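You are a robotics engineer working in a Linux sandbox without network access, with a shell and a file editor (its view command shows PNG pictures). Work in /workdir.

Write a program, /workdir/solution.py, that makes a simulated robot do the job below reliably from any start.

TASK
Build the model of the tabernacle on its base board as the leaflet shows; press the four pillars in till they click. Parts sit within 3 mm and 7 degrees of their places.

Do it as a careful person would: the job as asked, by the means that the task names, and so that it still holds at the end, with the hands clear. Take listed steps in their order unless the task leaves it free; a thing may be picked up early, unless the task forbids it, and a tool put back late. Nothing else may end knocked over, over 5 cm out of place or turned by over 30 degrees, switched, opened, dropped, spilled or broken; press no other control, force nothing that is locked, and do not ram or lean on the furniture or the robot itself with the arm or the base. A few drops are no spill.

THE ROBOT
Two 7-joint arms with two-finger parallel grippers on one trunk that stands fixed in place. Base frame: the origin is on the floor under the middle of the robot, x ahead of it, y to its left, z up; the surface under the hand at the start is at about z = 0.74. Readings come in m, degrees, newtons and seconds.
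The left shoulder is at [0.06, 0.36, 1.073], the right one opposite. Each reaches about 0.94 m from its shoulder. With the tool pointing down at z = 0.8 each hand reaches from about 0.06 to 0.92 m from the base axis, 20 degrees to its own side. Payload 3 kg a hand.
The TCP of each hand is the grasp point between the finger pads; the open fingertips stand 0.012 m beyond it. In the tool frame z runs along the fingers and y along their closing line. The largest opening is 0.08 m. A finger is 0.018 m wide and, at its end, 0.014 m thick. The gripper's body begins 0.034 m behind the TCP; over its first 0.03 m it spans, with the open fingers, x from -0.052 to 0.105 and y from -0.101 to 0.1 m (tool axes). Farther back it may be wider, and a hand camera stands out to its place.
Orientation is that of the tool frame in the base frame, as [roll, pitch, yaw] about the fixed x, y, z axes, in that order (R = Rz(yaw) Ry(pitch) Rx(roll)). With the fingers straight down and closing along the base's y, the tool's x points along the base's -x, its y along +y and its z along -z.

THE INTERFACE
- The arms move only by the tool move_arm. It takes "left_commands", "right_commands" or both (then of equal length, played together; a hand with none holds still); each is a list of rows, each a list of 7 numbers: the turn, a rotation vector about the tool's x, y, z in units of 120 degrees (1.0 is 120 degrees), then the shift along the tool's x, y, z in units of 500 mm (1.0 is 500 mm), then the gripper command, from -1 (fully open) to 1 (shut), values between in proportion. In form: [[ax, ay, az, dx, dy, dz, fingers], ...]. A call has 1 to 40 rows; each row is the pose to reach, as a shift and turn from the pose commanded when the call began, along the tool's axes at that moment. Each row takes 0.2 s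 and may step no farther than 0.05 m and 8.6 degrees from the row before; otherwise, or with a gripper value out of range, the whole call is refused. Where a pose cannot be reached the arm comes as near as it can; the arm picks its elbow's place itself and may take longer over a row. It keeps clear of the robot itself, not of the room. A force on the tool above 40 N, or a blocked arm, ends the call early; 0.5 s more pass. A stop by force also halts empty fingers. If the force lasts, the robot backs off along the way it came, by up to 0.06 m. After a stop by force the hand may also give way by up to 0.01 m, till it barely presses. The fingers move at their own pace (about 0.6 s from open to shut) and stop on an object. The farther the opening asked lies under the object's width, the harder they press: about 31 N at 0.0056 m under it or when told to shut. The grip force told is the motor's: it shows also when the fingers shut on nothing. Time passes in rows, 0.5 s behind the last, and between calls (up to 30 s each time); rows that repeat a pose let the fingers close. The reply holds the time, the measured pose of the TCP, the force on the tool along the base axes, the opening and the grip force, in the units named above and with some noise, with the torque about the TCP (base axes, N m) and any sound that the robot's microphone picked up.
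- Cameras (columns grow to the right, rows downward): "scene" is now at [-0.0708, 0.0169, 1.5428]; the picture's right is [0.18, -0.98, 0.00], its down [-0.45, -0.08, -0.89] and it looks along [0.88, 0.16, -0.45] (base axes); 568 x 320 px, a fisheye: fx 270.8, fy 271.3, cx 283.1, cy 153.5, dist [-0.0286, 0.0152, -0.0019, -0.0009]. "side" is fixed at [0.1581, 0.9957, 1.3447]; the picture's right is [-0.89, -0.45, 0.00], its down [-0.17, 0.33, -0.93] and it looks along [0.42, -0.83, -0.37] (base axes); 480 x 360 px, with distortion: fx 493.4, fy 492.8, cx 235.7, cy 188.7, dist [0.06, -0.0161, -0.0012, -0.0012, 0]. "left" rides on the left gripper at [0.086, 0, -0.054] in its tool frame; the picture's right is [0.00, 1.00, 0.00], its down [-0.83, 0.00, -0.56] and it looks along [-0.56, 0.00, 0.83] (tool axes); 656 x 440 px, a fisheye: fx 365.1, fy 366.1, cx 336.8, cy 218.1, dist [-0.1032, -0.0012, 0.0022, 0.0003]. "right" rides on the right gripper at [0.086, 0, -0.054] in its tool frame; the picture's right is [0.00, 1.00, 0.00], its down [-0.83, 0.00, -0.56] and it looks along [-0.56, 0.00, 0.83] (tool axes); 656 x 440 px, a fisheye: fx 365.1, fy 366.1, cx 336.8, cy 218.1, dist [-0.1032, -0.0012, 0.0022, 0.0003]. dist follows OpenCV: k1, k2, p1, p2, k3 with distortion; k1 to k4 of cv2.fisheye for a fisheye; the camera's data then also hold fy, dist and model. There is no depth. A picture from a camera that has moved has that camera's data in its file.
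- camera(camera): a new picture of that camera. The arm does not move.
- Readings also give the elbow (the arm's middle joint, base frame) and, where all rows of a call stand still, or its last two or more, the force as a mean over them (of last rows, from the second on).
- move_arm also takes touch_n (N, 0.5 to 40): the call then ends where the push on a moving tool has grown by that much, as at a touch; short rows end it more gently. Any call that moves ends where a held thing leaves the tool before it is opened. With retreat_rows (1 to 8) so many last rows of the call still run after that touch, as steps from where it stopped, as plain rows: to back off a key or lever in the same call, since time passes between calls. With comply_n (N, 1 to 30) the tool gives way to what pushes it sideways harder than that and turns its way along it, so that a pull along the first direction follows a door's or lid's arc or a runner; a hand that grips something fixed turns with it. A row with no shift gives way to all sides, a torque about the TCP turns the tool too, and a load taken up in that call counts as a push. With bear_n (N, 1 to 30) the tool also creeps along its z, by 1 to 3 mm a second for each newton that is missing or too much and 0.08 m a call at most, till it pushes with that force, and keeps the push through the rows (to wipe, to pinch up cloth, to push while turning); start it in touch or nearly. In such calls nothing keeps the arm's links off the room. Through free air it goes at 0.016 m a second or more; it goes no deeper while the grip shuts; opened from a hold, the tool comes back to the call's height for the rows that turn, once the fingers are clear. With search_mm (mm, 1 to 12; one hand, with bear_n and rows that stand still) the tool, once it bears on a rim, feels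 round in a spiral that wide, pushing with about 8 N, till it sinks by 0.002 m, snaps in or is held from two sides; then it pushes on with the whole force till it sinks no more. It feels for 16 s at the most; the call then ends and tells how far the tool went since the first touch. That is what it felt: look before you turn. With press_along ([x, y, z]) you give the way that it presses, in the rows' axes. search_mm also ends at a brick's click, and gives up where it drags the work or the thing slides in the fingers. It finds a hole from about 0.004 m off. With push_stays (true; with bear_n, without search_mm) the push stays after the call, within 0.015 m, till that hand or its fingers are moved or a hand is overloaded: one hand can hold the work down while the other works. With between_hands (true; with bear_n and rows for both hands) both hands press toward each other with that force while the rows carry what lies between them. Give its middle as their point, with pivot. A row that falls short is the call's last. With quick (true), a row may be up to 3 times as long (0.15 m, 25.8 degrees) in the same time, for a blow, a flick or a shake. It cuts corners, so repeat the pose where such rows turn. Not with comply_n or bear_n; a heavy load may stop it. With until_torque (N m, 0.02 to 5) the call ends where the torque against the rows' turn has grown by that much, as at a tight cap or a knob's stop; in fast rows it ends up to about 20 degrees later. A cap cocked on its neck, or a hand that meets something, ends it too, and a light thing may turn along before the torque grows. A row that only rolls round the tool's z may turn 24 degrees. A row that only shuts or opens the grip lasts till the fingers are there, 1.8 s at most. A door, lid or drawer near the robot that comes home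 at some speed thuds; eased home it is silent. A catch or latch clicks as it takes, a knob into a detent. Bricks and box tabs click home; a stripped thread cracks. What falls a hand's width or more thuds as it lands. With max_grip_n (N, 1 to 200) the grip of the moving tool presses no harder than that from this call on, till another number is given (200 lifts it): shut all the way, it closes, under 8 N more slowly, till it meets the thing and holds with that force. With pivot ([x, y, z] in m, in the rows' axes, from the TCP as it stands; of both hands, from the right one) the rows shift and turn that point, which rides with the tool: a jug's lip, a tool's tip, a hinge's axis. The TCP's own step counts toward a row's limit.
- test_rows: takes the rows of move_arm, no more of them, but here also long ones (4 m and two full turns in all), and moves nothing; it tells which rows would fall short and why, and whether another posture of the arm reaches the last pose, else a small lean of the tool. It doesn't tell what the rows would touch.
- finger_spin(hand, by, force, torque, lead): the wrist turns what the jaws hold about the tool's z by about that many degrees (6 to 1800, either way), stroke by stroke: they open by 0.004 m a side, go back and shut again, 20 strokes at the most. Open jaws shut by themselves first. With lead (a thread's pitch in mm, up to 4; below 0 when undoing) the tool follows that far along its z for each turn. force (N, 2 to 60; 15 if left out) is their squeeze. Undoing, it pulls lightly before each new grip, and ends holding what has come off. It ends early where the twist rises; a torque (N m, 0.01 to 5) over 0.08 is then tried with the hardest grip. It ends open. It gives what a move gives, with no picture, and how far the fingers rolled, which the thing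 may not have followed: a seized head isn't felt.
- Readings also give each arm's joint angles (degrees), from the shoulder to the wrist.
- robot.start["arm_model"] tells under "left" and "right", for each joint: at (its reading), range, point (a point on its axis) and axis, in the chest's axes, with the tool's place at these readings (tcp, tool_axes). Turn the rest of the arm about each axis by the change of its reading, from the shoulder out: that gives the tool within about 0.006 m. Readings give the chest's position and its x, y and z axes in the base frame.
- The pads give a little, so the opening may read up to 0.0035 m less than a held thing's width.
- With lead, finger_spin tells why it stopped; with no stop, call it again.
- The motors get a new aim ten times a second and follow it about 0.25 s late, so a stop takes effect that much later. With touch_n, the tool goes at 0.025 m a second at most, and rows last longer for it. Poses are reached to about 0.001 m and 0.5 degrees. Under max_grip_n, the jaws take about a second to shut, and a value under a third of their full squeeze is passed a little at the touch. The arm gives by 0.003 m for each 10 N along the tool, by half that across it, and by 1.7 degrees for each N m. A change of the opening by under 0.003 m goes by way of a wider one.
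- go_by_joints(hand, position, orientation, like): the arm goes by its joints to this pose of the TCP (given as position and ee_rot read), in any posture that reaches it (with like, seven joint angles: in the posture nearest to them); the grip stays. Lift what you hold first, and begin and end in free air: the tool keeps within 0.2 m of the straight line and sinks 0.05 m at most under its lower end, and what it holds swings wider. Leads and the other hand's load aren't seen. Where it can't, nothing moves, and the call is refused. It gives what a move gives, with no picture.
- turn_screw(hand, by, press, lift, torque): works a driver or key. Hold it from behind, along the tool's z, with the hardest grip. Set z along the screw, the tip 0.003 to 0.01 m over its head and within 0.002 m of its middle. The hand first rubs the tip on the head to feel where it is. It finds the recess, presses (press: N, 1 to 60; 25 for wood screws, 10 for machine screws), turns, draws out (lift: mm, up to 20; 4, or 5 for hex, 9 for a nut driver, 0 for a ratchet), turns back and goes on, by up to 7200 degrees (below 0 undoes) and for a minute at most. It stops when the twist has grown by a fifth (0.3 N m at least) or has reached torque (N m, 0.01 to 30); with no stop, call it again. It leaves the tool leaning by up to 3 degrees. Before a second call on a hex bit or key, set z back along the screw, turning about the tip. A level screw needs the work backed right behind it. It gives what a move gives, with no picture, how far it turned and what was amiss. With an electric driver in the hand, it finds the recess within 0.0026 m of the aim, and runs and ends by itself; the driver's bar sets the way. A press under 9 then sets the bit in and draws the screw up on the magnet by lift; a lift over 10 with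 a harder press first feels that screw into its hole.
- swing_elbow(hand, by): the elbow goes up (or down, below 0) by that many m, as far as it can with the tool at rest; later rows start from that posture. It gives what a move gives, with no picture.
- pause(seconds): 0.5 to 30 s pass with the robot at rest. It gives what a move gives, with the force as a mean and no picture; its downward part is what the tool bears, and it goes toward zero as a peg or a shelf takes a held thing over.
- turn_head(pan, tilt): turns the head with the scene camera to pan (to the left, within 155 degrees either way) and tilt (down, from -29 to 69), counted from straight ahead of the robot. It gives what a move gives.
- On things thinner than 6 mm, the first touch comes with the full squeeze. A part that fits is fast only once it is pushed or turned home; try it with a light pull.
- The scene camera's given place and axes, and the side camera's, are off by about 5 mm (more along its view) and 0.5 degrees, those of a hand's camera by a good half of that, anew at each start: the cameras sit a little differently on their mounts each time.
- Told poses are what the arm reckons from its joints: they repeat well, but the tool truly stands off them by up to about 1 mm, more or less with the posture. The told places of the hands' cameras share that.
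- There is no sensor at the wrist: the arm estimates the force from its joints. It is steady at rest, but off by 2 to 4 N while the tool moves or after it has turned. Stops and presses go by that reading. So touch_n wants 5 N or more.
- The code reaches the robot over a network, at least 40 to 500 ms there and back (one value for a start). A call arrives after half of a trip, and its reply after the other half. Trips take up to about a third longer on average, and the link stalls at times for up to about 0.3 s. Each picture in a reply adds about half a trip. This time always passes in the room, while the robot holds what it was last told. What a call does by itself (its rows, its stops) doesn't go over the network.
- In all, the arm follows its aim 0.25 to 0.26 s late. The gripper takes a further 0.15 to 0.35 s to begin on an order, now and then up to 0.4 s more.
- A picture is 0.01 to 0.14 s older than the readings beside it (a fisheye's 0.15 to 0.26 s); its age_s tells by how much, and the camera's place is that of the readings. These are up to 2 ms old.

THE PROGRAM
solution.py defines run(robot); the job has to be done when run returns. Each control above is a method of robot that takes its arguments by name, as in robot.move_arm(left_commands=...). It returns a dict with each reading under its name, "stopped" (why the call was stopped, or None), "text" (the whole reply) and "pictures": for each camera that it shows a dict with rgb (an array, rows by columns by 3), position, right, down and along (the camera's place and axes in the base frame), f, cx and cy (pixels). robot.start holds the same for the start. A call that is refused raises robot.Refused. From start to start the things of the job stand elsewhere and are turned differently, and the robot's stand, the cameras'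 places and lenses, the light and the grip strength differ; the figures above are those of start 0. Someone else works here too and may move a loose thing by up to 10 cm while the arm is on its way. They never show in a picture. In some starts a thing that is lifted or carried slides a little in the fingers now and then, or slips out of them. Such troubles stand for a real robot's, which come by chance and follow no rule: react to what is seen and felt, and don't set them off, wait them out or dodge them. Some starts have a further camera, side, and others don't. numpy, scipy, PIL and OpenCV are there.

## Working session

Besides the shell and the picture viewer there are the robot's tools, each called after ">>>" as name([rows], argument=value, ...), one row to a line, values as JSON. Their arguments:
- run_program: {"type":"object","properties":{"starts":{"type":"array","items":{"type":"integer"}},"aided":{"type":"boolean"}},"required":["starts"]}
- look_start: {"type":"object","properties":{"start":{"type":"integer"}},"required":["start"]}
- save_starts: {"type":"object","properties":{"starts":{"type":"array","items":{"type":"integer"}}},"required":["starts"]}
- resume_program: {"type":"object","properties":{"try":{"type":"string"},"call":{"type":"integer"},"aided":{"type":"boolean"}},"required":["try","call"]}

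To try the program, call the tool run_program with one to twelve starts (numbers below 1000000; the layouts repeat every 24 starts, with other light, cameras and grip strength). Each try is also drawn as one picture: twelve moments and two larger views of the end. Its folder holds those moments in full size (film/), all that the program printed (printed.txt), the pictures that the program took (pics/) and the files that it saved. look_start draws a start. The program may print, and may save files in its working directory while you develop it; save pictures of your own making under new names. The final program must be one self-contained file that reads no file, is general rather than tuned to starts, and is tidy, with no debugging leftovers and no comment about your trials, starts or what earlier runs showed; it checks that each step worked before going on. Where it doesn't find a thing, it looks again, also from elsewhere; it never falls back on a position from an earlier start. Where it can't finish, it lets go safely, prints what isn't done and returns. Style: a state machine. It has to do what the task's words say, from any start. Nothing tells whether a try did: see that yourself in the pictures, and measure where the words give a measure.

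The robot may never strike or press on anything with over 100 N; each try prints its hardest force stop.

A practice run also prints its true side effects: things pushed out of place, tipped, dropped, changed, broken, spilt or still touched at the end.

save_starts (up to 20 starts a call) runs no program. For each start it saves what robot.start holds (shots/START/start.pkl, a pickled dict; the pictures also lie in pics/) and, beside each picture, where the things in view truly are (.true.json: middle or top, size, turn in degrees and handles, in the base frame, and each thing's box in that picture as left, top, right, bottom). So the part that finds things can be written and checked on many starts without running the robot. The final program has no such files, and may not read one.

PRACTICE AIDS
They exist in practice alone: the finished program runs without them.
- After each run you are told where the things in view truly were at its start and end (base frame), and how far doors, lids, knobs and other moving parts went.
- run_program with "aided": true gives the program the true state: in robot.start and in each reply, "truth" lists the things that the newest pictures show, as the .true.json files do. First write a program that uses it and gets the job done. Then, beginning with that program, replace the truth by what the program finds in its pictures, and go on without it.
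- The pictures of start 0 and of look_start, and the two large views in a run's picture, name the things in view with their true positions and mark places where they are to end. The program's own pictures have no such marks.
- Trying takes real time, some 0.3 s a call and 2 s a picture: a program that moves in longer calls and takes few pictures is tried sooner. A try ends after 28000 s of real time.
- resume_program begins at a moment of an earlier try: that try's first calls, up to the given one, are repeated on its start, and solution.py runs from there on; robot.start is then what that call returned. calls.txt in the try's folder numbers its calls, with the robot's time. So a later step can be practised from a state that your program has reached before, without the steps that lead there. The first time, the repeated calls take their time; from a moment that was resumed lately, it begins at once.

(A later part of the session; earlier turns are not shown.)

>>> run_program(starts=[61,62,63,64,65,66,67,68,69,70,71], aided=true)

```text
start 61: the program ran to its end; ended at 78 s after 59 calls; force stops 0; side effects: none; picture: runs/014_start61/film.png
truly, at the start (base frame, m): model base board middle [0.753, -0.152, 0.755], turned -93.0 degrees; model ark middle [0.622, -0.179, 0.752], turned 9.0 degrees; winged ark lid middle [0.574, -0.173, 0.753], turned 37.0 degrees; incense altar middle [0.618, -0.094, 0.757], turned 118.0 degrees; showbread table middle [0.671, -0.54, 0.756], turned 165.0 degrees; seven-branched lampstand middle [0.691, -0.37, 0.764], turned -178.0 degrees; laver foot middle [0.585, -0.055, 0.753], turned 47.0 degrees; laver basin middle [0.785, -0.409, 0.749], turned 147.0 degrees; bronze altar middle [0.567, -0.262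, 0.757], turned 132.0 degrees; fire grate middle [0.884, -0.45, 0.754], turned -90.0 degrees; end wall panel middle [0.715, 0.129, 0.783], turned -81.0 degrees; short wall panel middle [0.646, 0.117, 0.783], turned -81.0 degrees; short wall panel middle [0.749, 0.134, 0.783], turned -81.0 degrees; long wall panel middle [0.68, 0.123, 0.783], turned -81.0 degrees; long wall panel middle [0.784, 0.14, 0.783], turned -81.0 degrees; purple veil panel middle [0.818, 0.146, 0.78], turned -81.0 degrees
truly, at the end (base frame, m): model base board middle [0.753, -0.152, 0.755], turned -93.0 degrees; model ark middle [0.622, -0.179, 0.752], turned 9.0 degrees; winged ark lid middle [0.574, -0.173, 0.753], turned 37.0 degrees; incense altar middle [0.618, -0.094, 0.757], turned 118.0 degrees; showbread table middle [0.671, -0.54, 0.756], turned 165.0 degrees; seven-branched lampstand middle [0.691, -0.37, 0.764], turned -178.0 degrees; laver foot middle [0.585, -0.055, 0.753], turned 47.0 degrees; laver basin middle [0.785, -0.409, 0.749], turned 147.0 degrees; bronze altar middle [0.567, -0.262, 0.757], turned 132.0 degrees; fire grate middle [0.884, -0.45, 0.754], turned -90.0 degrees; end wall panel middle [0.715, 0.129, 0.783], turned -81.0 degrees; short wall panel middle [0.646, 0.117, 0.783], turned -81.0 degrees; short wall panel middle [0.749, 0.134, 0.783], turned -81.0 degrees; long wall panel middle [0.68, 0.123, 0.783], turned -81.0 degrees; long wall panel middle [0.784, 0.14, 0.783], turned -81.0 degrees; purple veil panel middle [0.818, 0.146, 0.78], turned -81.0 degrees
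no ik [ 0.7182 -0.0923  0.8465]
no ik [ 0.7412 -0.055   0.8561]

start 62: the program ran to its end; ended at 74 s after 59 calls; force stops 0; side effects: none; picture: runs/014_start62/film.png
truly, at the start (base frame, m): model base board middle [0.756, -0.161, 0.755], turned -90.0 degrees; model ark middle [0.596, 0.055, 0.752], turned 78.0 degrees; winged ark lid middle [0.689, -0.389, 0.753], turned 162.0 degrees; incense altar middle [0.615, -0.276, 0.757], turned -86.0 degrees; showbread table middle [0.549, -0.28, 0.756], turned 139.0 degrees; seven-branched lampstand middle [0.747, -0.391, 0.764], turned -42.0 degrees; laver foot middle [0.645, -0.086, 0.753], turned 47.0 degrees; laver basin middle [0.567, -0.464, 0.749], turned -109.0 degrees; bronze altar middle [0.877, -0.499, 0.757], turned -77.0 degrees; fire grate middle [0.568, -0.343, 0.754], turned -80.0 degrees; end wall panel middle [0.757, 0.139, 0.783], turned -94.0 degrees; short wall panel middle [0.688, 0.144, 0.783], turned -94.0 degrees; short wall panel middle [0.792, 0.137, 0.783], turned -94.0 degrees; long wall panel middle [0.723, 0.142, 0.783], turned -94.0 degrees; long wall panel middle [0.827, 0.134, 0.783], turned -94.0 degrees; purple veil panel middle [0.862, 0.131, 0.78], turned -94.0 degrees
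truly, at the end (base frame, m): model base board middle [0.756, -0.161, 0.755], turned -90.0 degrees; model ark middle [0.596, 0.055, 0.752], turned 78.0 degrees; winged ark lid middle [0.689, -0.389, 0.753], turned 162.0 degrees; incense altar middle [0.615, -0.276, 0.757], turned -86.0 degrees; showbread table middle [0.549, -0.28, 0.756], turned 139.0 degrees; seven-branched lampstand middle [0.747, -0.391, 0.764], turned -42.0 degrees; laver foot middle [0.645, -0.086, 0.753], turned 47.0 degrees; laver basin middle [0.567, -0.464, 0.749], turned -109.0 degrees; bronze altar middle [0.877, -0.499, 0.757], turned -77.0 degrees; fire grate middle [0.568, -0.343, 0.754], turned -80.0 degrees; end wall panel middle [0.757, 0.139, 0.783], turned -94.0 degrees; short wall panel middle [0.688, 0.144, 0.783], turned -94.0 degrees; short wall panel middle [0.792, 0.137, 0.783], turned -94.0 degrees; long wall panel middle [0.723, 0.142, 0.783], turned -94.0 degrees; long wall panel middle [0.827, 0.134, 0.783], turned -94.0 degrees; purple veil panel middle [0.862, 0.131, 0.78], turned -94.0 degrees
no ik [ 0.7212 -0.1013  0.8465]
no ik [ 0.7442 -0.064   0.8561]

start 63: the program ran to its end; ended at 81 s after 59 calls; force stops 0; side effects: none; picture: runs/014_start63/film.png
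truly, at the start (base frame, m): model base board middle [0.76, -0.167, 0.755], turned -90.0 degrees; model ark middle [0.612, -0.133, 0.752], turned 93.0 degrees; winged ark lid middle [0.564, -0.229, 0.753], turned 142.0 degrees; incense altar middle [0.584, -0.277, 0.757], turned -140.0 degrees; showbread table middle [0.576, -0.35, 0.756], turned 100.0 degrees; seven-branched lampstand middle [0.55, -0.116, 0.764], turned 50.0 degrees; laver foot middle [0.643, 0.001, 0.753], turned 175.0 degrees; laver basin middle [0.632, -0.298, 0.749], turned -100.0 degrees; bronze altar middle [0.597, -0.457, 0.757], turned 104.0 degrees; fire grate middle [0.628, -0.191, 0.754], turned -53.0 degrees; end wall panel middle [0.67, 0.105, 0.783], turned -93.0 degrees; short wall panel middle [0.6, 0.108, 0.783], turned -93.0 degrees; short wall panel middle [0.705, 0.103, 0.783], turned -93.0 degrees; long wall panel middle [0.635, 0.107, 0.783], turned -93.0 degrees; long wall panel middle [0.74, 0.102, 0.783], turned -93.0 degrees; purple veil panel middle [0.775, 0.1, 0.78], turned -93.0 degrees
truly, at the end (base frame, m): model base board middle [0.76, -0.167, 0.755], turned -90.0 degrees; model ark middle [0.612, -0.133, 0.752], turned 93.0 degrees; winged ark lid middle [0.564, -0.229, 0.753], turned 142.0 degrees; incense altar middle [0.584, -0.277, 0.757], turned -140.0 degrees; showbread table middle [0.576, -0.35, 0.756], turned 100.0 degrees; seven-branched lampstand middle [0.55, -0.116, 0.764], turned 50.0 degrees; laver foot middle [0.643, 0.001, 0.753], turned 175.0 degrees; laver basin middle [0.632, -0.298, 0.749], turned -100.0 degrees; bronze altar middle [0.597, -0.457, 0.757], turned 104.0 degrees; fire grate middle [0.628, -0.191, 0.754], turned -53.0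 degrees; end wall panel middle [0.67, 0.105, 0.783], turned -93.0 degrees; short wall panel middle [0.6, 0.108, 0.783], turned -93.0 degrees; short wall panel middle [0.705, 0.103, 0.783], turned -93.0 degrees; long wall panel middle [0.635, 0.107, 0.783], turned -93.0 degrees; long wall panel middle [0.74, 0.102, 0.783], turned -93.0 degrees; purple veil panel middle [0.775, 0.1, 0.78], turned -93.0 degrees
no ik [ 0.7252 -0.1073  0.8465]
no ik [ 0.7482 -0.07    0.8561]

start 64: the program ran to its end; ended at 91 s after 59 calls; force stops 0; side effects: none; picture: runs/014_start64/film.png
truly, at the start (base frame, m): model base board middle [0.747, -0.178, 0.755], turned -86.0 degrees; model ark middle [0.595, -0.022, 0.752], turned 149.0 degrees; winged ark lid middle [0.812, -0.477, 0.753], turned 138.0 degrees; incense altar middle [0.577, -0.259, 0.757], turned -32.0 degrees; showbread table middle [0.627, -0.209, 0.756], turned -108.0 degrees; seven-branched lampstand middle [0.594, -0.128, 0.764], turned 129.0 degrees; laver foot middle [0.834, 0.175, 0.753], turned -131.0 degrees; laver basin middle [0.904, -0.476, 0.749], turned 160.0 degrees; bronze altar middle [0.753, -0.489, 0.757], turned -117.0 degrees; fire grate middle [0.555, -0.333, 0.754], turned -115.0 degrees; end wall panel middle [0.636, 0.094, 0.783], turned -90.0 degrees; short wall panel middle [0.566, 0.094, 0.783], turned -90.0 degrees; short wall panel middle [0.671, 0.093, 0.783], turned -90.0 degrees; long wall panel middle [0.601, 0.094, 0.783], turned -90.0 degrees; long wall panel middle [0.706, 0.093, 0.783], turned -90.0 degrees; purple veil panel middle [0.741, 0.093, 0.78], turned -90.0 degrees
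truly, at the end (base frame, m): model base board middle [0.747, -0.178, 0.755], turned -86.0 degrees; model ark middle [0.595, -0.022, 0.752], turned 149.0 degrees; winged ark lid middle [0.812, -0.477, 0.753], turned 138.0 degrees; incense altar middle [0.577, -0.259, 0.757], turned -32.0 degrees; showbread table middle [0.627, -0.209, 0.756], turned -108.0 degrees; seven-branched lampstand middle [0.594, -0.128, 0.764], turned 129.0 degrees; laver foot middle [0.834, 0.175, 0.753], turned -131.0 degrees; laver basin middle [0.904, -0.476, 0.749], turned 160.0 degrees; bronze altar middle [0.753, -0.489, 0.757], turned -117.0 degrees; fire grate middle [0.555, -0.333, 0.754], turned -115.0 degrees; end wall panel middle [0.636, 0.094, 0.783], turned -90.0 degrees; short wall panel middle [0.566, 0.094, 0.783], turned -90.0 degrees; short wall panel middle [0.671, 0.093, 0.783], turned -90.0 degrees; long wall panel middle [0.601, 0.094, 0.783], turned -90.0 degrees; long wall panel middle [0.706, 0.093, 0.783], turned -90.0 degrees; purple veil panel middle [0.741, 0.093, 0.78], turned -90.0 degrees
no ik [ 0.7122 -0.1183  0.8465]
no ik [ 0.7352 -0.081   0.8561]

start 65: the program ran to its end; ended at 93 s after 59 calls; force stops 0; side effects: none; picture: runs/014_start65/film.png
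truly, at the start (base frame, m): model base board middle [0.725, -0.156, 0.755], turned -87.0 degrees; model ark middle [0.594, -0.044, 0.752], turned 2.0 degrees; winged ark lid middle [0.812, -0.4, 0.753], turned -85.0 degrees; incense altar middle [0.569, -0.323, 0.757], turned 93.0 degrees; showbread table middle [0.792, -0.512, 0.756], turned 143.0 degrees; seven-branched lampstand middle [0.57, -0.514, 0.764], turned -163.0 degrees; laver foot middle [0.586, 0.011, 0.753], turned 113.0 degrees; laver basin middle [0.757, -0.415, 0.749], turned -25.0 degrees; bronze altar middle [0.598, -0.213, 0.757], turned -8.0 degrees; fire grate middle [0.693, -0.454, 0.754], turned 16.0 degrees; end wall panel middle [0.763, 0.133, 0.783], turned -87.0 degrees; short wall panel middle [0.693, 0.129, 0.783], turned -87.0 degrees; short wall panel middle [0.798, 0.135, 0.783], turned -87.0 degrees; long wall panel middle [0.728, 0.131, 0.783], turned -87.0 degrees; long wall panel middle [0.833, 0.136, 0.783], turned -87.0 degrees; purple veil panel middle [0.868, 0.138, 0.78], turned -87.0 degrees
truly, at the end (base frame, m): model base board middle [0.725, -0.156, 0.755], turned -87.0 degrees; model ark middle [0.594, -0.044, 0.752], turned 2.0 degrees; winged ark lid middle [0.812, -0.4, 0.753], turned -85.0 degrees; incense altar middle [0.569, -0.323, 0.757], turned 93.0 degrees; showbread table middle [0.792, -0.512, 0.756], turned 143.0 degrees; seven-branched lampstand middle [0.57, -0.514, 0.764], turned -163.0 degrees; laver foot middle [0.586, 0.011, 0.753], turned 113.0 degrees; laver basin middle [0.757, -0.415, 0.749], turned -25.0 degrees; bronze altar middle [0.598, -0.213, 0.757], turned -8.0 degrees; fire grate middle [0.693, -0.454, 0.754], turned 16.0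 degrees; end wall panel middle [0.763, 0.133, 0.783], turned -87.0 degrees; short wall panel middle [0.693, 0.129, 0.783], turned -87.0 degrees; short wall panel middle [0.798, 0.135, 0.783], turned -87.0 degrees; long wall panel middle [0.728, 0.131, 0.783], turned -87.0 degrees; long wall panel middle [0.833, 0.136, 0.783], turned -87.0 degrees; purple veil panel middle [0.868, 0.138, 0.78], turned -87.0 degrees
no ik [ 0.6902 -0.0963  0.8465]
no ik [ 0.7132 -0.059   0.8561]

start 66: the program ran to its end; ended at 91 s after 59 calls; force stops 0; side effects: none; picture: runs/014_start66/film.png
truly, at the start (base frame, m): model base board middle [0.744, -0.148, 0.755], turned -90.0 degrees; model ark middle [0.597, -0.081, 0.752], turned -48.0 degrees; winged ark lid middle [0.628, -0.529, 0.753], turned -81.0 degrees; incense altar middle [0.603, -0.288, 0.757], turned 179.0 degrees; showbread table middle [0.568, -0.33, 0.756], turned -99.0 degrees; seven-branched lampstand middle [0.76, -0.394, 0.764], turned -92.0 degrees; laver foot middle [0.634, 0.207, 0.753], turned 68.0 degrees; laver basin middle [0.825, -0.44, 0.749], turned -139.0 degrees; bronze altar middle [0.759, -0.536, 0.757], turned 170.0 degrees; fire grate middle [0.77, -0.482, 0.754], turned -167.0 degrees; end wall panel middle [0.633, 0.122, 0.783], turned -87.0 degrees; short wall panel middle [0.563, 0.119, 0.783], turned -87.0 degrees; short wall panel middle [0.668, 0.124, 0.783], turned -87.0 degrees; long wall panel middle [0.598, 0.12, 0.783], turned -87.0 degrees; long wall panel middle [0.703, 0.125, 0.783], turned -87.0 degrees; purple veil panel middle [0.738, 0.127, 0.78], turned -87.0 degrees
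truly, at the end (base frame, m): model base board middle [0.744, -0.148, 0.755], turned -90.0 degrees; model ark middle [0.597, -0.081, 0.752], turned -48.0 degrees; winged ark lid middle [0.628, -0.529, 0.753], turned -81.0 degrees; incense altar middle [0.603, -0.288, 0.757], turned 179.0 degrees; showbread table middle [0.568, -0.33, 0.756], turned -99.0 degrees; seven-branched lampstand middle [0.76, -0.394, 0.764], turned -92.0 degrees; laver foot middle [0.634, 0.207, 0.753], turned 68.0 degrees; laver basin middle [0.825, -0.44, 0.749], turned -139.0 degrees; bronze altar middle [0.759, -0.536, 0.757], turned 170.0 degrees; fire grate middle [0.77, -0.482, 0.754], turned -167.0 degrees; end wall panel middle [0.633, 0.122, 0.783], turned -87.0 degrees; short wall panel middle [0.563, 0.119, 0.783], turned -87.0 degrees; short wall panel middle [0.668, 0.124, 0.783], turned -87.0 degrees; long wall panel middle [0.598, 0.12, 0.783], turned -87.0 degrees; long wall panel middle [0.703, 0.125, 0.783], turned -87.0 degrees; purple veil panel middle [0.738, 0.127, 0.78], turned -87.0 degrees
no ik [ 0.7092 -0.0883  0.8465]
no ik [ 0.7322 -0.051   0.8561]

start 67: the program ran to its end; ended at 89 s after 59 calls; force stops 0; side effects: none; picture: runs/014_start67/film.png
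truly, at the start (base frame, m): model base board middle [0.756, -0.161, 0.755], turned -88.0 degrees; model ark middle [0.572, -0.246, 0.752], turned 92.0 degrees; winged ark lid middle [0.578, -0.366, 0.753], turned -163.0 degrees; incense altar middle [0.633, -0.105, 0.757], turned -39.0 degrees; showbread table middle [0.618, -0.059, 0.756], turned 57.0 degrees; seven-branched lampstand middle [0.813, -0.406, 0.764], turned 13.0 degrees; laver foot middle [0.861, 0.121, 0.753], turned 79.0 degrees; laver basin middle [0.772, -0.469, 0.749], turned 179.0 degrees; bronze altar middle [0.916, -0.474, 0.757], turned 36.0 degrees; fire grate middle [0.588, -0.552, 0.754], turned -3.0 degrees; end wall panel middle [0.655, 0.13, 0.783], turned -83.0 degrees; short wall panel middle [0.586, 0.122, 0.783], turned -83.0 degrees; short wall panel middle [0.69, 0.135, 0.783], turned -83.0 degrees; long wall panel middle [0.62, 0.126, 0.783], turned -83.0 degrees; long wall panel middle [0.724, 0.139, 0.783], turned -83.0 degrees; purple veil panel middle [0.759, 0.143, 0.78], turned -83.0 degrees
truly, at the end (base frame, m): model base board middle [0.756, -0.161, 0.755], turned -88.0 degrees; model ark middle [0.572, -0.246, 0.752], turned 92.0 degrees; winged ark lid middle [0.578, -0.366, 0.753], turned -163.0 degrees; incense altar middle [0.633, -0.105, 0.757], turned -39.0 degrees; showbread table middle [0.618, -0.059, 0.756], turned 57.0 degrees; seven-branched lampstand middle [0.813, -0.406, 0.764], turned 13.0 degrees; laver foot middle [0.861, 0.121, 0.753], turned 79.0 degrees; laver basin middle [0.772, -0.469, 0.749], turned 179.0 degrees; bronze altar middle [0.916, -0.474, 0.757], turned 36.0 degrees; fire grate middle [0.588, -0.552, 0.754], turned -3.0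 degrees; end wall panel middle [0.655, 0.13, 0.783], turned -83.0 degrees; short wall panel middle [0.586, 0.122, 0.783], turned -83.0 degrees; short wall panel middle [0.69, 0.135, 0.783], turned -83.0 degrees; long wall panel middle [0.62, 0.126, 0.783], turned -83.0 degrees; long wall panel middle [0.724, 0.139, 0.783], turned -83.0 degrees; purple veil panel middle [0.759, 0.143, 0.78], turned -83.0 degrees
no ik [ 0.7212 -0.1013  0.8465]
no ik [ 0.7442 -0.064   0.8561]

start 68: the program ran to its end; ended at 86 s after 59 calls; force stops 0; side effects: none; picture: runs/014_start68/film.png
truly, at the start (base frame, m): model base board middle [0.731, -0.144, 0.755], turned -91.0 degrees; model ark middle [0.594, -0.105, 0.752], turned -75.0 degrees; winged ark lid middle [0.832, -0.428, 0.753], turned 109.0 degrees; incense altar middle [0.621, -0.24, 0.757], turned 75.0 degrees; showbread table middle [0.573, -0.554, 0.756], turned -6.0 degrees; seven-branched lampstand middle [0.631, -0.394, 0.764], turned -80.0 degrees; laver foot middle [0.566, -0.248, 0.753], turned -119.0 degrees; laver basin middle [0.768, -0.428, 0.749], turned -65.0 degrees; bronze altar middle [0.848, -0.534, 0.757], turned -66.0 degrees; fire grate middle [0.786, -0.503, 0.754], turned -143.0 degrees; end wall panel middle [0.655, 0.13, 0.783], turned -81.0 degrees; short wall panel middle [0.586, 0.119, 0.783], turned -81.0 degrees; short wall panel middle [0.69, 0.135, 0.783], turned -81.0 degrees; long wall panel middle [0.621, 0.125, 0.783], turned -81.0 degrees; long wall panel middle [0.724, 0.14, 0.783], turned -81.0 degrees; purple veil panel middle [0.759, 0.145, 0.78], turned -81.0 degrees
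truly, at the end (base frame, m): model base board middle [0.731, -0.144, 0.755], turned -91.0 degrees; model ark middle [0.594, -0.105, 0.752], turned -75.0 degrees; winged ark lid middle [0.832, -0.428, 0.753], turned 109.0 degrees; incense altar middle [0.621, -0.24, 0.757], turned 75.0 degrees; showbread table middle [0.573, -0.554, 0.756], turned -6.0 degrees; seven-branched lampstand middle [0.631, -0.394, 0.764], turned -80.0 degrees; laver foot middle [0.566, -0.248, 0.753], turned -119.0 degrees; laver basin middle [0.768, -0.428, 0.749], turned -65.0 degrees; bronze altar middle [0.848, -0.534, 0.757], turned -66.0 degrees; fire grate middle [0.786, -0.503, 0.754], turned -143.0 degrees; end wall panel middle [0.655, 0.13, 0.783], turned -81.0 degrees; short wall panel middle [0.586, 0.119, 0.783], turned -81.0 degrees; short wall panel middle [0.69, 0.135, 0.783], turned -81.0 degrees; long wall panel middle [0.621, 0.125, 0.783], turned -81.0 degrees; long wall panel middle [0.724, 0.14, 0.783], turned -81.0 degrees; purple veil panel middle [0.759, 0.145, 0.78], turned -81.0 degrees
no ik [ 0.6962 -0.0843  0.8465]
no ik [ 0.7192 -0.047   0.8561]

start 69: the program ran to its end; ended at 96 s after 59 calls; force stops 0; side effects: none; picture: runs/014_start69/film.png
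truly, at the start (base frame, m): model base board middle [0.759, -0.167, 0.755], turned -91.0 degrees; model ark middle [0.629, -0.315, 0.752], turned 137.0 degrees; winged ark lid middle [0.682, -0.452, 0.753], turned -155.0 degrees; incense altar middle [0.647, -0.113, 0.757], turned 80.0 degrees; showbread table middle [0.583, -0.071, 0.756], turned -62.0 degrees; seven-branched lampstand middle [0.799, -0.488, 0.764], turned -135.0 degrees; laver foot middle [0.624, -0.024, 0.753], turned -97.0 degrees; laver basin middle [0.613, -0.522, 0.749], turned -132.0 degrees; bronze altar middle [0.624, -0.192, 0.757], turned -163.0 degrees; fire grate middle [0.889, -0.481, 0.754], turned 179.0 degrees; end wall panel middle [0.704, 0.118, 0.783], turned -96.0 degrees; short wall panel middle [0.635, 0.125, 0.783], turned -96.0 degrees; short wall panel middle [0.739, 0.114, 0.783], turned -96.0 degrees; long wall panel middle [0.67, 0.121, 0.783], turned -96.0 degrees; long wall panel middle [0.774, 0.11, 0.783], turned -96.0 degrees; purple veil panel middle [0.809, 0.107, 0.78], turned -96.0 degrees
truly, at the end (base frame, m): model base board middle [0.759, -0.167, 0.755], turned -91.0 degrees; model ark middle [0.629, -0.315, 0.752], turned 137.0 degrees; winged ark lid middle [0.682, -0.452, 0.753], turned -155.0 degrees; incense altar middle [0.647, -0.113, 0.757], turned 80.0 degrees; showbread table middle [0.583, -0.071, 0.756], turned -62.0 degrees; seven-branched lampstand middle [0.799, -0.488, 0.764], turned -135.0 degrees; laver foot middle [0.624, -0.024, 0.753], turned -97.0 degrees; laver basin middle [0.613, -0.522, 0.749], turned -132.0 degrees; bronze altar middle [0.624, -0.192, 0.757], turned -163.0 degrees; fire grate middle [0.889, -0.481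, 0.754], turned 179.0 degrees; end wall panel middle [0.704, 0.118, 0.783], turned -96.0 degrees; short wall panel middle [0.635, 0.125, 0.783], turned -96.0 degrees; short wall panel middle [0.739, 0.114, 0.783], turned -96.0 degrees; long wall panel middle [0.67, 0.121, 0.783], turned -96.0 degrees; long wall panel middle [0.774, 0.11, 0.783], turned -96.0 degrees; purple veil panel middle [0.809, 0.107, 0.78], turned -96.0 degrees
no ik [ 0.7242 -0.1073  0.8465]
no ik [ 0.7472 -0.07    0.8561]

start 70: the program ran to its end; ended at 76 s after 59 calls; force stops 0; side effects: none; picture: runs/014_start70/film.png
truly, at the start (base frame, m): model base board middle [0.738, -0.17, 0.755], turned -90.0 degrees; model ark middle [0.591, -0.134, 0.752], turned 101.0 degrees; winged ark lid middle [0.652, -0.528, 0.753], turned -37.0 degrees; incense altar middle [0.618, -0.004, 0.757], turned 34.0 degrees; showbread table middle [0.576, -0.51, 0.756], turned 168.0 degrees; seven-branched lampstand middle [0.587, -0.062, 0.764], turned -90.0 degrees; laver foot middle [0.557, 0.021, 0.753], turned 159.0 degrees; laver basin middle [0.694, -0.414, 0.749], turned -13.0 degrees; bronze altar middle [0.71, -0.477, 0.757], turned 6.0 degrees; fire grate middle [0.586, -0.186, 0.754], turned 47.0 degrees; end wall panel middle [0.678, 0.115, 0.783], turned -80.0 degrees; short wall panel middle [0.609, 0.104, 0.783], turned -80.0 degrees; short wall panel middle [0.712, 0.121, 0.783], turned -80.0 degrees; long wall panel middle [0.643, 0.109, 0.783], turned -80.0 degrees; long wall panel middle [0.747, 0.127, 0.783], turned -80.0 degrees; purple veil panel middle [0.781, 0.133, 0.78], turned -80.0 degrees
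truly, at the end (base frame, m): model base board middle [0.738, -0.17, 0.755], turned -90.0 degrees; model ark middle [0.591, -0.134, 0.752], turned 101.0 degrees; winged ark lid middle [0.652, -0.528, 0.753], turned -37.0 degrees; incense altar middle [0.618, -0.004, 0.757], turned 34.0 degrees; showbread table middle [0.576, -0.51, 0.756], turned 168.0 degrees; seven-branched lampstand middle [0.587, -0.062, 0.764], turned -90.0 degrees; laver foot middle [0.557, 0.021, 0.753], turned 159.0 degrees; laver basin middle [0.694, -0.414, 0.749], turned -13.0 degrees; bronze altar middle [0.71, -0.477, 0.757], turned 6.0 degrees; fire grate middle [0.586, -0.186, 0.754], turned 47.0 degrees; end wall panel middle [0.678, 0.115, 0.783], turned -80.0 degrees; short wall panel middle [0.609, 0.104, 0.783], turned -80.0 degrees; short wall panel middle [0.712, 0.121, 0.783], turned -80.0 degrees; long wall panel middle [0.643, 0.109, 0.783], turned -80.0 degrees; long wall panel middle [0.747, 0.127, 0.783], turned -80.0 degrees; purple veil panel middle [0.781, 0.133, 0.78], turned -80.0 degrees
no ik [ 0.7032 -0.1103  0.8465]
no ik [ 0.7262 -0.073   0.8561]

start 71: the program ran to its end; ended at 78 s after 50 calls; force stops 0; side effects: none; picture: runs/014_start71/film.png
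truly, at the start (base frame, m): model base board middle [0.806, -0.18, 0.755], turned -89.0 degrees; model ark middle [0.618, -0.195, 0.752], turned -20.0 degrees; winged ark lid middle [0.861, -0.5, 0.753], turned -13.0 degrees; incense altar middle [0.637, -0.002, 0.757], turned 153.0 degrees; showbread table middle [0.771, -0.425, 0.756], turned -58.0 degrees; seven-branched lampstand middle [0.734, -0.504, 0.764], turned 157.0 degrees; laver foot middle [0.61, 0.047, 0.753], turned -178.0 degrees; laver basin middle [0.799, -0.542, 0.749], turned -151.0 degrees; bronze altar middle [0.649, -0.3, 0.757], turned 43.0 degrees; fire grate middle [0.869, -0.408, 0.754], turned 120.0 degrees; end wall panel middle [0.731, 0.13, 0.783], turned -97.0 degrees; short wall panel middle [0.662, 0.139, 0.783], turned -97.0 degrees; short wall panel middle [0.766, 0.126, 0.783], turned -97.0 degrees; long wall panel middle [0.697, 0.134, 0.783], turned -97.0 degrees; long wall panel middle [0.801, 0.122, 0.783], turned -97.0 degrees; purple veil panel middle [0.836, 0.117, 0.78], turned -97.0 degrees
truly, at the end (base frame, m): model base board middle [0.806, -0.18, 0.755], turned -89.0 degrees; model ark middle [0.618, -0.195, 0.752], turned -20.0 degrees; winged ark lid middle [0.861, -0.5, 0.753], turned -13.0 degrees; incense altar middle [0.637, -0.002, 0.757], turned 153.0 degrees; showbread table middle [0.771, -0.425, 0.756], turned -58.0 degrees; seven-branched lampstand middle [0.734, -0.504, 0.764], turned 157.0 degrees; laver foot middle [0.61, 0.047, 0.753], turned -178.0 degrees; laver basin middle [0.799, -0.542, 0.749], turned -151.0 degrees; bronze altar middle [0.649, -0.3, 0.757], turned 43.0 degrees; fire grate middle [0.869, -0.408, 0.754], turned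 120.0 degrees; end wall panel middle [0.731, 0.13, 0.783], turned -97.0 degrees; short wall panel middle [0.662, 0.139, 0.783], turned -97.0 degrees; short wall panel middle [0.766, 0.126, 0.783], turned -97.0 degrees; long wall panel middle [0.697, 0.134, 0.783], turned -97.0 degrees; long wall panel middle [0.801, 0.122, 0.783], turned -97.0 degrees; purple veil panel middle [0.836, 0.117, 0.78], turned -97.0 degrees
no ik [ 0.8131 -0.2     0.855 ]
no ik [ 0.7834 -0.0654  0.8554]
no ik [ 0.7712 -0.1203  0.8465]
no ik [ 0.7942 -0.083   0.8561]
no ik [ 0.7737 -0.1014  0.8533]
```

```bash
cd /workdir && ls && wc -l src/*.py dev/*.py && cat src/a_geometry.py
```

```text
dev
mont.py
pics
runs
shots
solution.py
src
start0
tab.py
up.py
v
  214 src/a_geometry.py
  137 src/c_edges.py
   86 dev/base.py
   14 dev/e1.py
   17 dev/e2.py
   28 dev/e3.py
   40 dev/e4.py
   31 dev/e5.py
   34 dev/e6.py
   39 dev/e7.py
   20 dev/e8.py
   35 dev/fitboard.py
   33 dev/fitleaf.py
   44 dev/fitpart.py
   15 dev/fitpil.py
   17 dev/handview.py
   24 dev/kin.py
   30 dev/lib.py
   18 dev/maps.py
  101 dev/models0.py
   30 dev/sheet.py
   14 dev/sheet2.py
   10 dev/show.py
   13 dev/t1.py
 1044 total
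"""Builds the tabernacle model on its base board with two arms and their hand cameras.

Lengths are in m and angles in degrees, but the kit is described in mm. A pose is a 4 x 4 matrix.
"""
import itertools

import cv2
import numpy as np
from scipy.optimize import linear_sum_assignment
from scipy.spatial.transform import Rotation

MM = 0.001
UP = np.array([0.0, 0.0, 1.0])


# ---------------------------------------------------------------- poses

def shift(x=0.0, y=0.0, z=0.0):
    pose = np.eye(4)
    pose[:3, 3] = x, y, z
    return pose


def turn(axis, degrees):
    c, s = np.cos(np.radians(degrees)), np.sin(np.radians(degrees))
    i, j = {'x': (1, 2), 'y': (2, 0), 'z': (0, 1)}[axis]
    pose = np.eye(4)
    pose[i, i], pose[i, j], pose[j, i], pose[j, j] = c, -s, s, c
    return pose


def upright(x, y, z, yaw):
    return shift(x, y, z) @ turn('z', yaw)


def nudge(six):
    """The pose made by a shift and a rotation vector in degrees."""
    pose = shift(*six[:3])
    pose[:3, :3] = cv2.Rodrigues(np.radians(np.asarray(six[3:], float)))[0]
    return pose


def six_of(pose):
    return np.r_[pose[:3, 3], Rotation.from_matrix(pose[:3, :3]).as_rotvec(degrees=True)]


def inverse(pose):
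    back = np.eye(4)
    back[:3, :3] = pose[:3, :3].T
    back[:3, 3] = -pose[:3, :3].T @ pose[:3, 3]
    return back


def apply(pose, points):
    return np.asarray(points, float) @ pose[:3, :3].T + pose[:3, 3]


def unit(vectors):
    return vectors / (np.linalg.norm(vectors, axis=-1, keepdims=True) + 1e-12)


def yaw_of(pose):
    return np.degrees(np.arctan2(pose[1, 0] - pose[0, 1], pose[0, 0] + pose[1, 1]))


def lean_of(pose):
    return np.degrees(np.arccos(np.clip(pose[2, 2], -1, 1)))


def apart(a, b):
    """Distance and angle between two poses."""
    six = six_of(inverse(a) @ b)
    return np.linalg.norm(six[:3]), np.linalg.norm(six[3:])


# ---------------------------------------------------------------- solids

COLOURS = {
    'unknown': (120, 120, 120), 'table': (85, 100, 130), 'wood': (185, 155, 110), 'recess': (140, 115, 80),
    'silver': (165, 162, 162), 'hole': (45, 38, 32), 'gold': (170, 130, 25), 'bronze': (135, 70, 35),
    'flame': (225, 90, 40), 'water': (70, 135, 185), 'bread': (205, 190, 165), 'grey': (115, 110, 105),
    'coal': (55, 45, 42), 'red': (180, 45, 45), 'purple': (95, 55, 150), 'pad': (50, 50, 50),
    'finger': (180, 180, 185), 'paper': (195, 195, 190), 'hidden': (120, 120, 120)}
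PAINT = {name: index for index, name in enumerate(COLOURS)}


class Solid:
    """A convex body between two rings of corners, given in mm; its side edges may be those of a round surface."""

    def __init__(self, lower, upper, paint, rounded=False):
        lower, upper = np.asarray(lower, float) * MM, np.asarray(upper, float) * MM
        self.lower, self.upper, self.paint, self.rounded = lower, upper, PAINT[paint], rounded
        self.corners = np.r_[lower, upper]
        self.centre = self.corners.mean(0)
        self.radius = np.linalg.norm(self.corners - self.centre, axis=1).max()
        sides = np.cross(np.roll(upper, -1, 0) - lower, upper - np.roll(lower, -1, 0))
        caps = [np.cross(ring - ring.mean(0), np.roll(ring, -1, 0) - ring.mean(0)).sum(0) for ring in (lower, upper)]
        normals, anchors = unit(np.r_[sides, caps]), np.r_[lower, lower[:1], upper[:1]]
        self.normals = normals * np.sign(np.sum(normals * (anchors - self.centre), 1))[:, None]
        self.offsets = np.sum(self.normals * anchors, 1)

    def edges(self):
        """Each edge as its two ends, the normals of its two faces and whether it is only a facet's border."""
        count = len(self.lower)
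        for i in range(count):
            j = (i + 1) % count
            yield self.lower[i], self.lower[j], self.normals[i], self.normals[count], False
            yield self.upper[i], self.upper[j], self.normals[i], self.normals[count + 1], False
            yield self.lower[j], self.upper[j], self.normals[i], self.normals[j], self.rounded


def rectangle(x, y, long, wide, z):
    return [(x + a * long / 2, y + b * wide / 2, z) for a, b in ((-1, -1), (1, -1), (1, 1), (-1, 1))]


def circle(x, y, radius, z, count):
    return [(x + radius * np.cos(a), y + radius * np.sin(a), z) for a in np.arange(count) * 2 * np.pi / count]


def block(x, y, long, wide, z0, z1, paint):
    return [Solid(rectangle(x, y, long, wide, z0), rectangle(x, y, long, wide, z1), paint)]


def lathe(x, y, profile, paint, count=24):
    """A round body from its profile, a list of (radius, height)."""
    rings = [circle(x, y, radius, z, count) for radius, z in profile]
    return [Solid(a, b, paint, True) for a, b in zip(rings, rings[1:]) if a[0][2] != b[0][2]]


def rod(a, b, radius, paint):
    a, b = np.array(a, float), np.array(b, float)
    across = np.linalg.svd((b - a)[None])[2][1:]
    ring = np.array(circle(0, 0, radius, 0, 10))[:, :2] @ across
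    return [Solid(a + ring, b + ring, paint, True)]


def patch(x, y, long, wide, z, paint):
    """The mouth of a pocket, drawn on the face that it is cut into."""
    return block(x, y, long, wide, z - 0.02, z + 0.02, paint)


def spot(x, y, radius, z, paint):
    return lathe(x, y, [(radius, z - 0.02), (radius, z + 0.02)], paint)


class Shape:
    """A rigid body made of solids, with sample points along their edges."""

    def __init__(self, solids, spacing=1.5 * MM):
        self.solids = solids
        self.centres = np.array([solid.centre for solid in solids])
        self.radii = np.array([solid.radius for solid in solids])
        self.corners = np.concatenate([solid.corners for solid in solids])
        self.low, self.high = self.corners.min(0), self.corners.max(0)
        self.centre = (self.low + self.high) / 2
        self.radius = np.linalg.norm(self.corners - self.centre, axis=1).max()
        rows = []
        for index, solid in enumerate(solids):
            for number, (a, b, left, right, facet) in enumerate(solid.edges()):
                length = np.linalg.norm(b - a)
                if length < 0.3 * MM or (solid.radius > 0 and number % 3 == 0 and self.is_flat(solid)):
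                    continue
                count = max(1, round(length / spacing))
                for part in (np.arange(count) + 0.5) / count:
                    rows.append(np.r_[a + part * (b - a), (b - a) / length, left, right, facet,
                                      min(1.0, length / spacing), index, number, part])
        rows = np.array(rows)
        self.points, self.tangents, self.left, self.right = (rows[:, k:k + 3] for k in (0, 3, 6, 9))
        self.facet, self.share = rows[:, 12] > 0, rows[:, 13]
        self.origin = rows[:, 14:]

    @staticmethod
    def is_flat(solid):
        return np.linalg.norm(solid.upper[0] - solid.lower[0]) < 0.1 * MM


class Body:
    """A shape at a pose."""

    def __init__(self, name, shape, pose):
        self.name, self.shape, self.pose = name, shape, pose

    @property
    def centre(self):
        return apply(self.pose, self.shape.centre)

    def at(self, pose):
        return Body(self.name, self.shape, pose)


def cast(eye, rays, bodies):
    """What each ray from the eye meets first: its distance, paint, face normal and the body's index (or -1)."""
    depth, paint = np.full(len(rays), np.inf), np.zeros(len(rays), int)
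    normal, owner = np.zeros((len(rays), 3)), np.full(len(rays), -1)
    for number, body in enumerate(bodies):
        shape, start = body.shape, apply(inverse(body.pose), eye)
        own = rays @ body.pose[:3, :3]
        sight = shape.centre - start
        near = np.flatnonzero(sight @ sight - np.maximum(own @ sight, 0) ** 2 < shape.radius ** 2)
        if not len(near):
            continue
        sights = shape.centres - start
        close = np.sum(sights ** 2, 1) - np.maximum(own[near] @ sights.T, 0) ** 2 < shape.radii ** 2
        for index in np.flatnonzero(close.any(0)):
            solid, some = shape.solids[index], near[close[:, index]]
            slope = own[some] @ solid.normals.T
            reach = (solid.offsets - solid.normals @ start) / np.where(slope == 0, 1e-12, slope)
            entries = np.where(slope < 0, reach, -np.inf)
            enter, leave = entries.max(1), np.where(slope >= 0, reach, np.inf).min(1)
            hit = (enter < leave) & (enter > 0) & (enter < depth[some])
            some = some[hit]
            depth[some], paint[some], owner[some] = enter[hit], solid.paint, number
            normal[some] = solid.normals[entries[hit].argmax(1)] @ body.pose[:3, :3].T
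    return depth, paint, normal, owner
```

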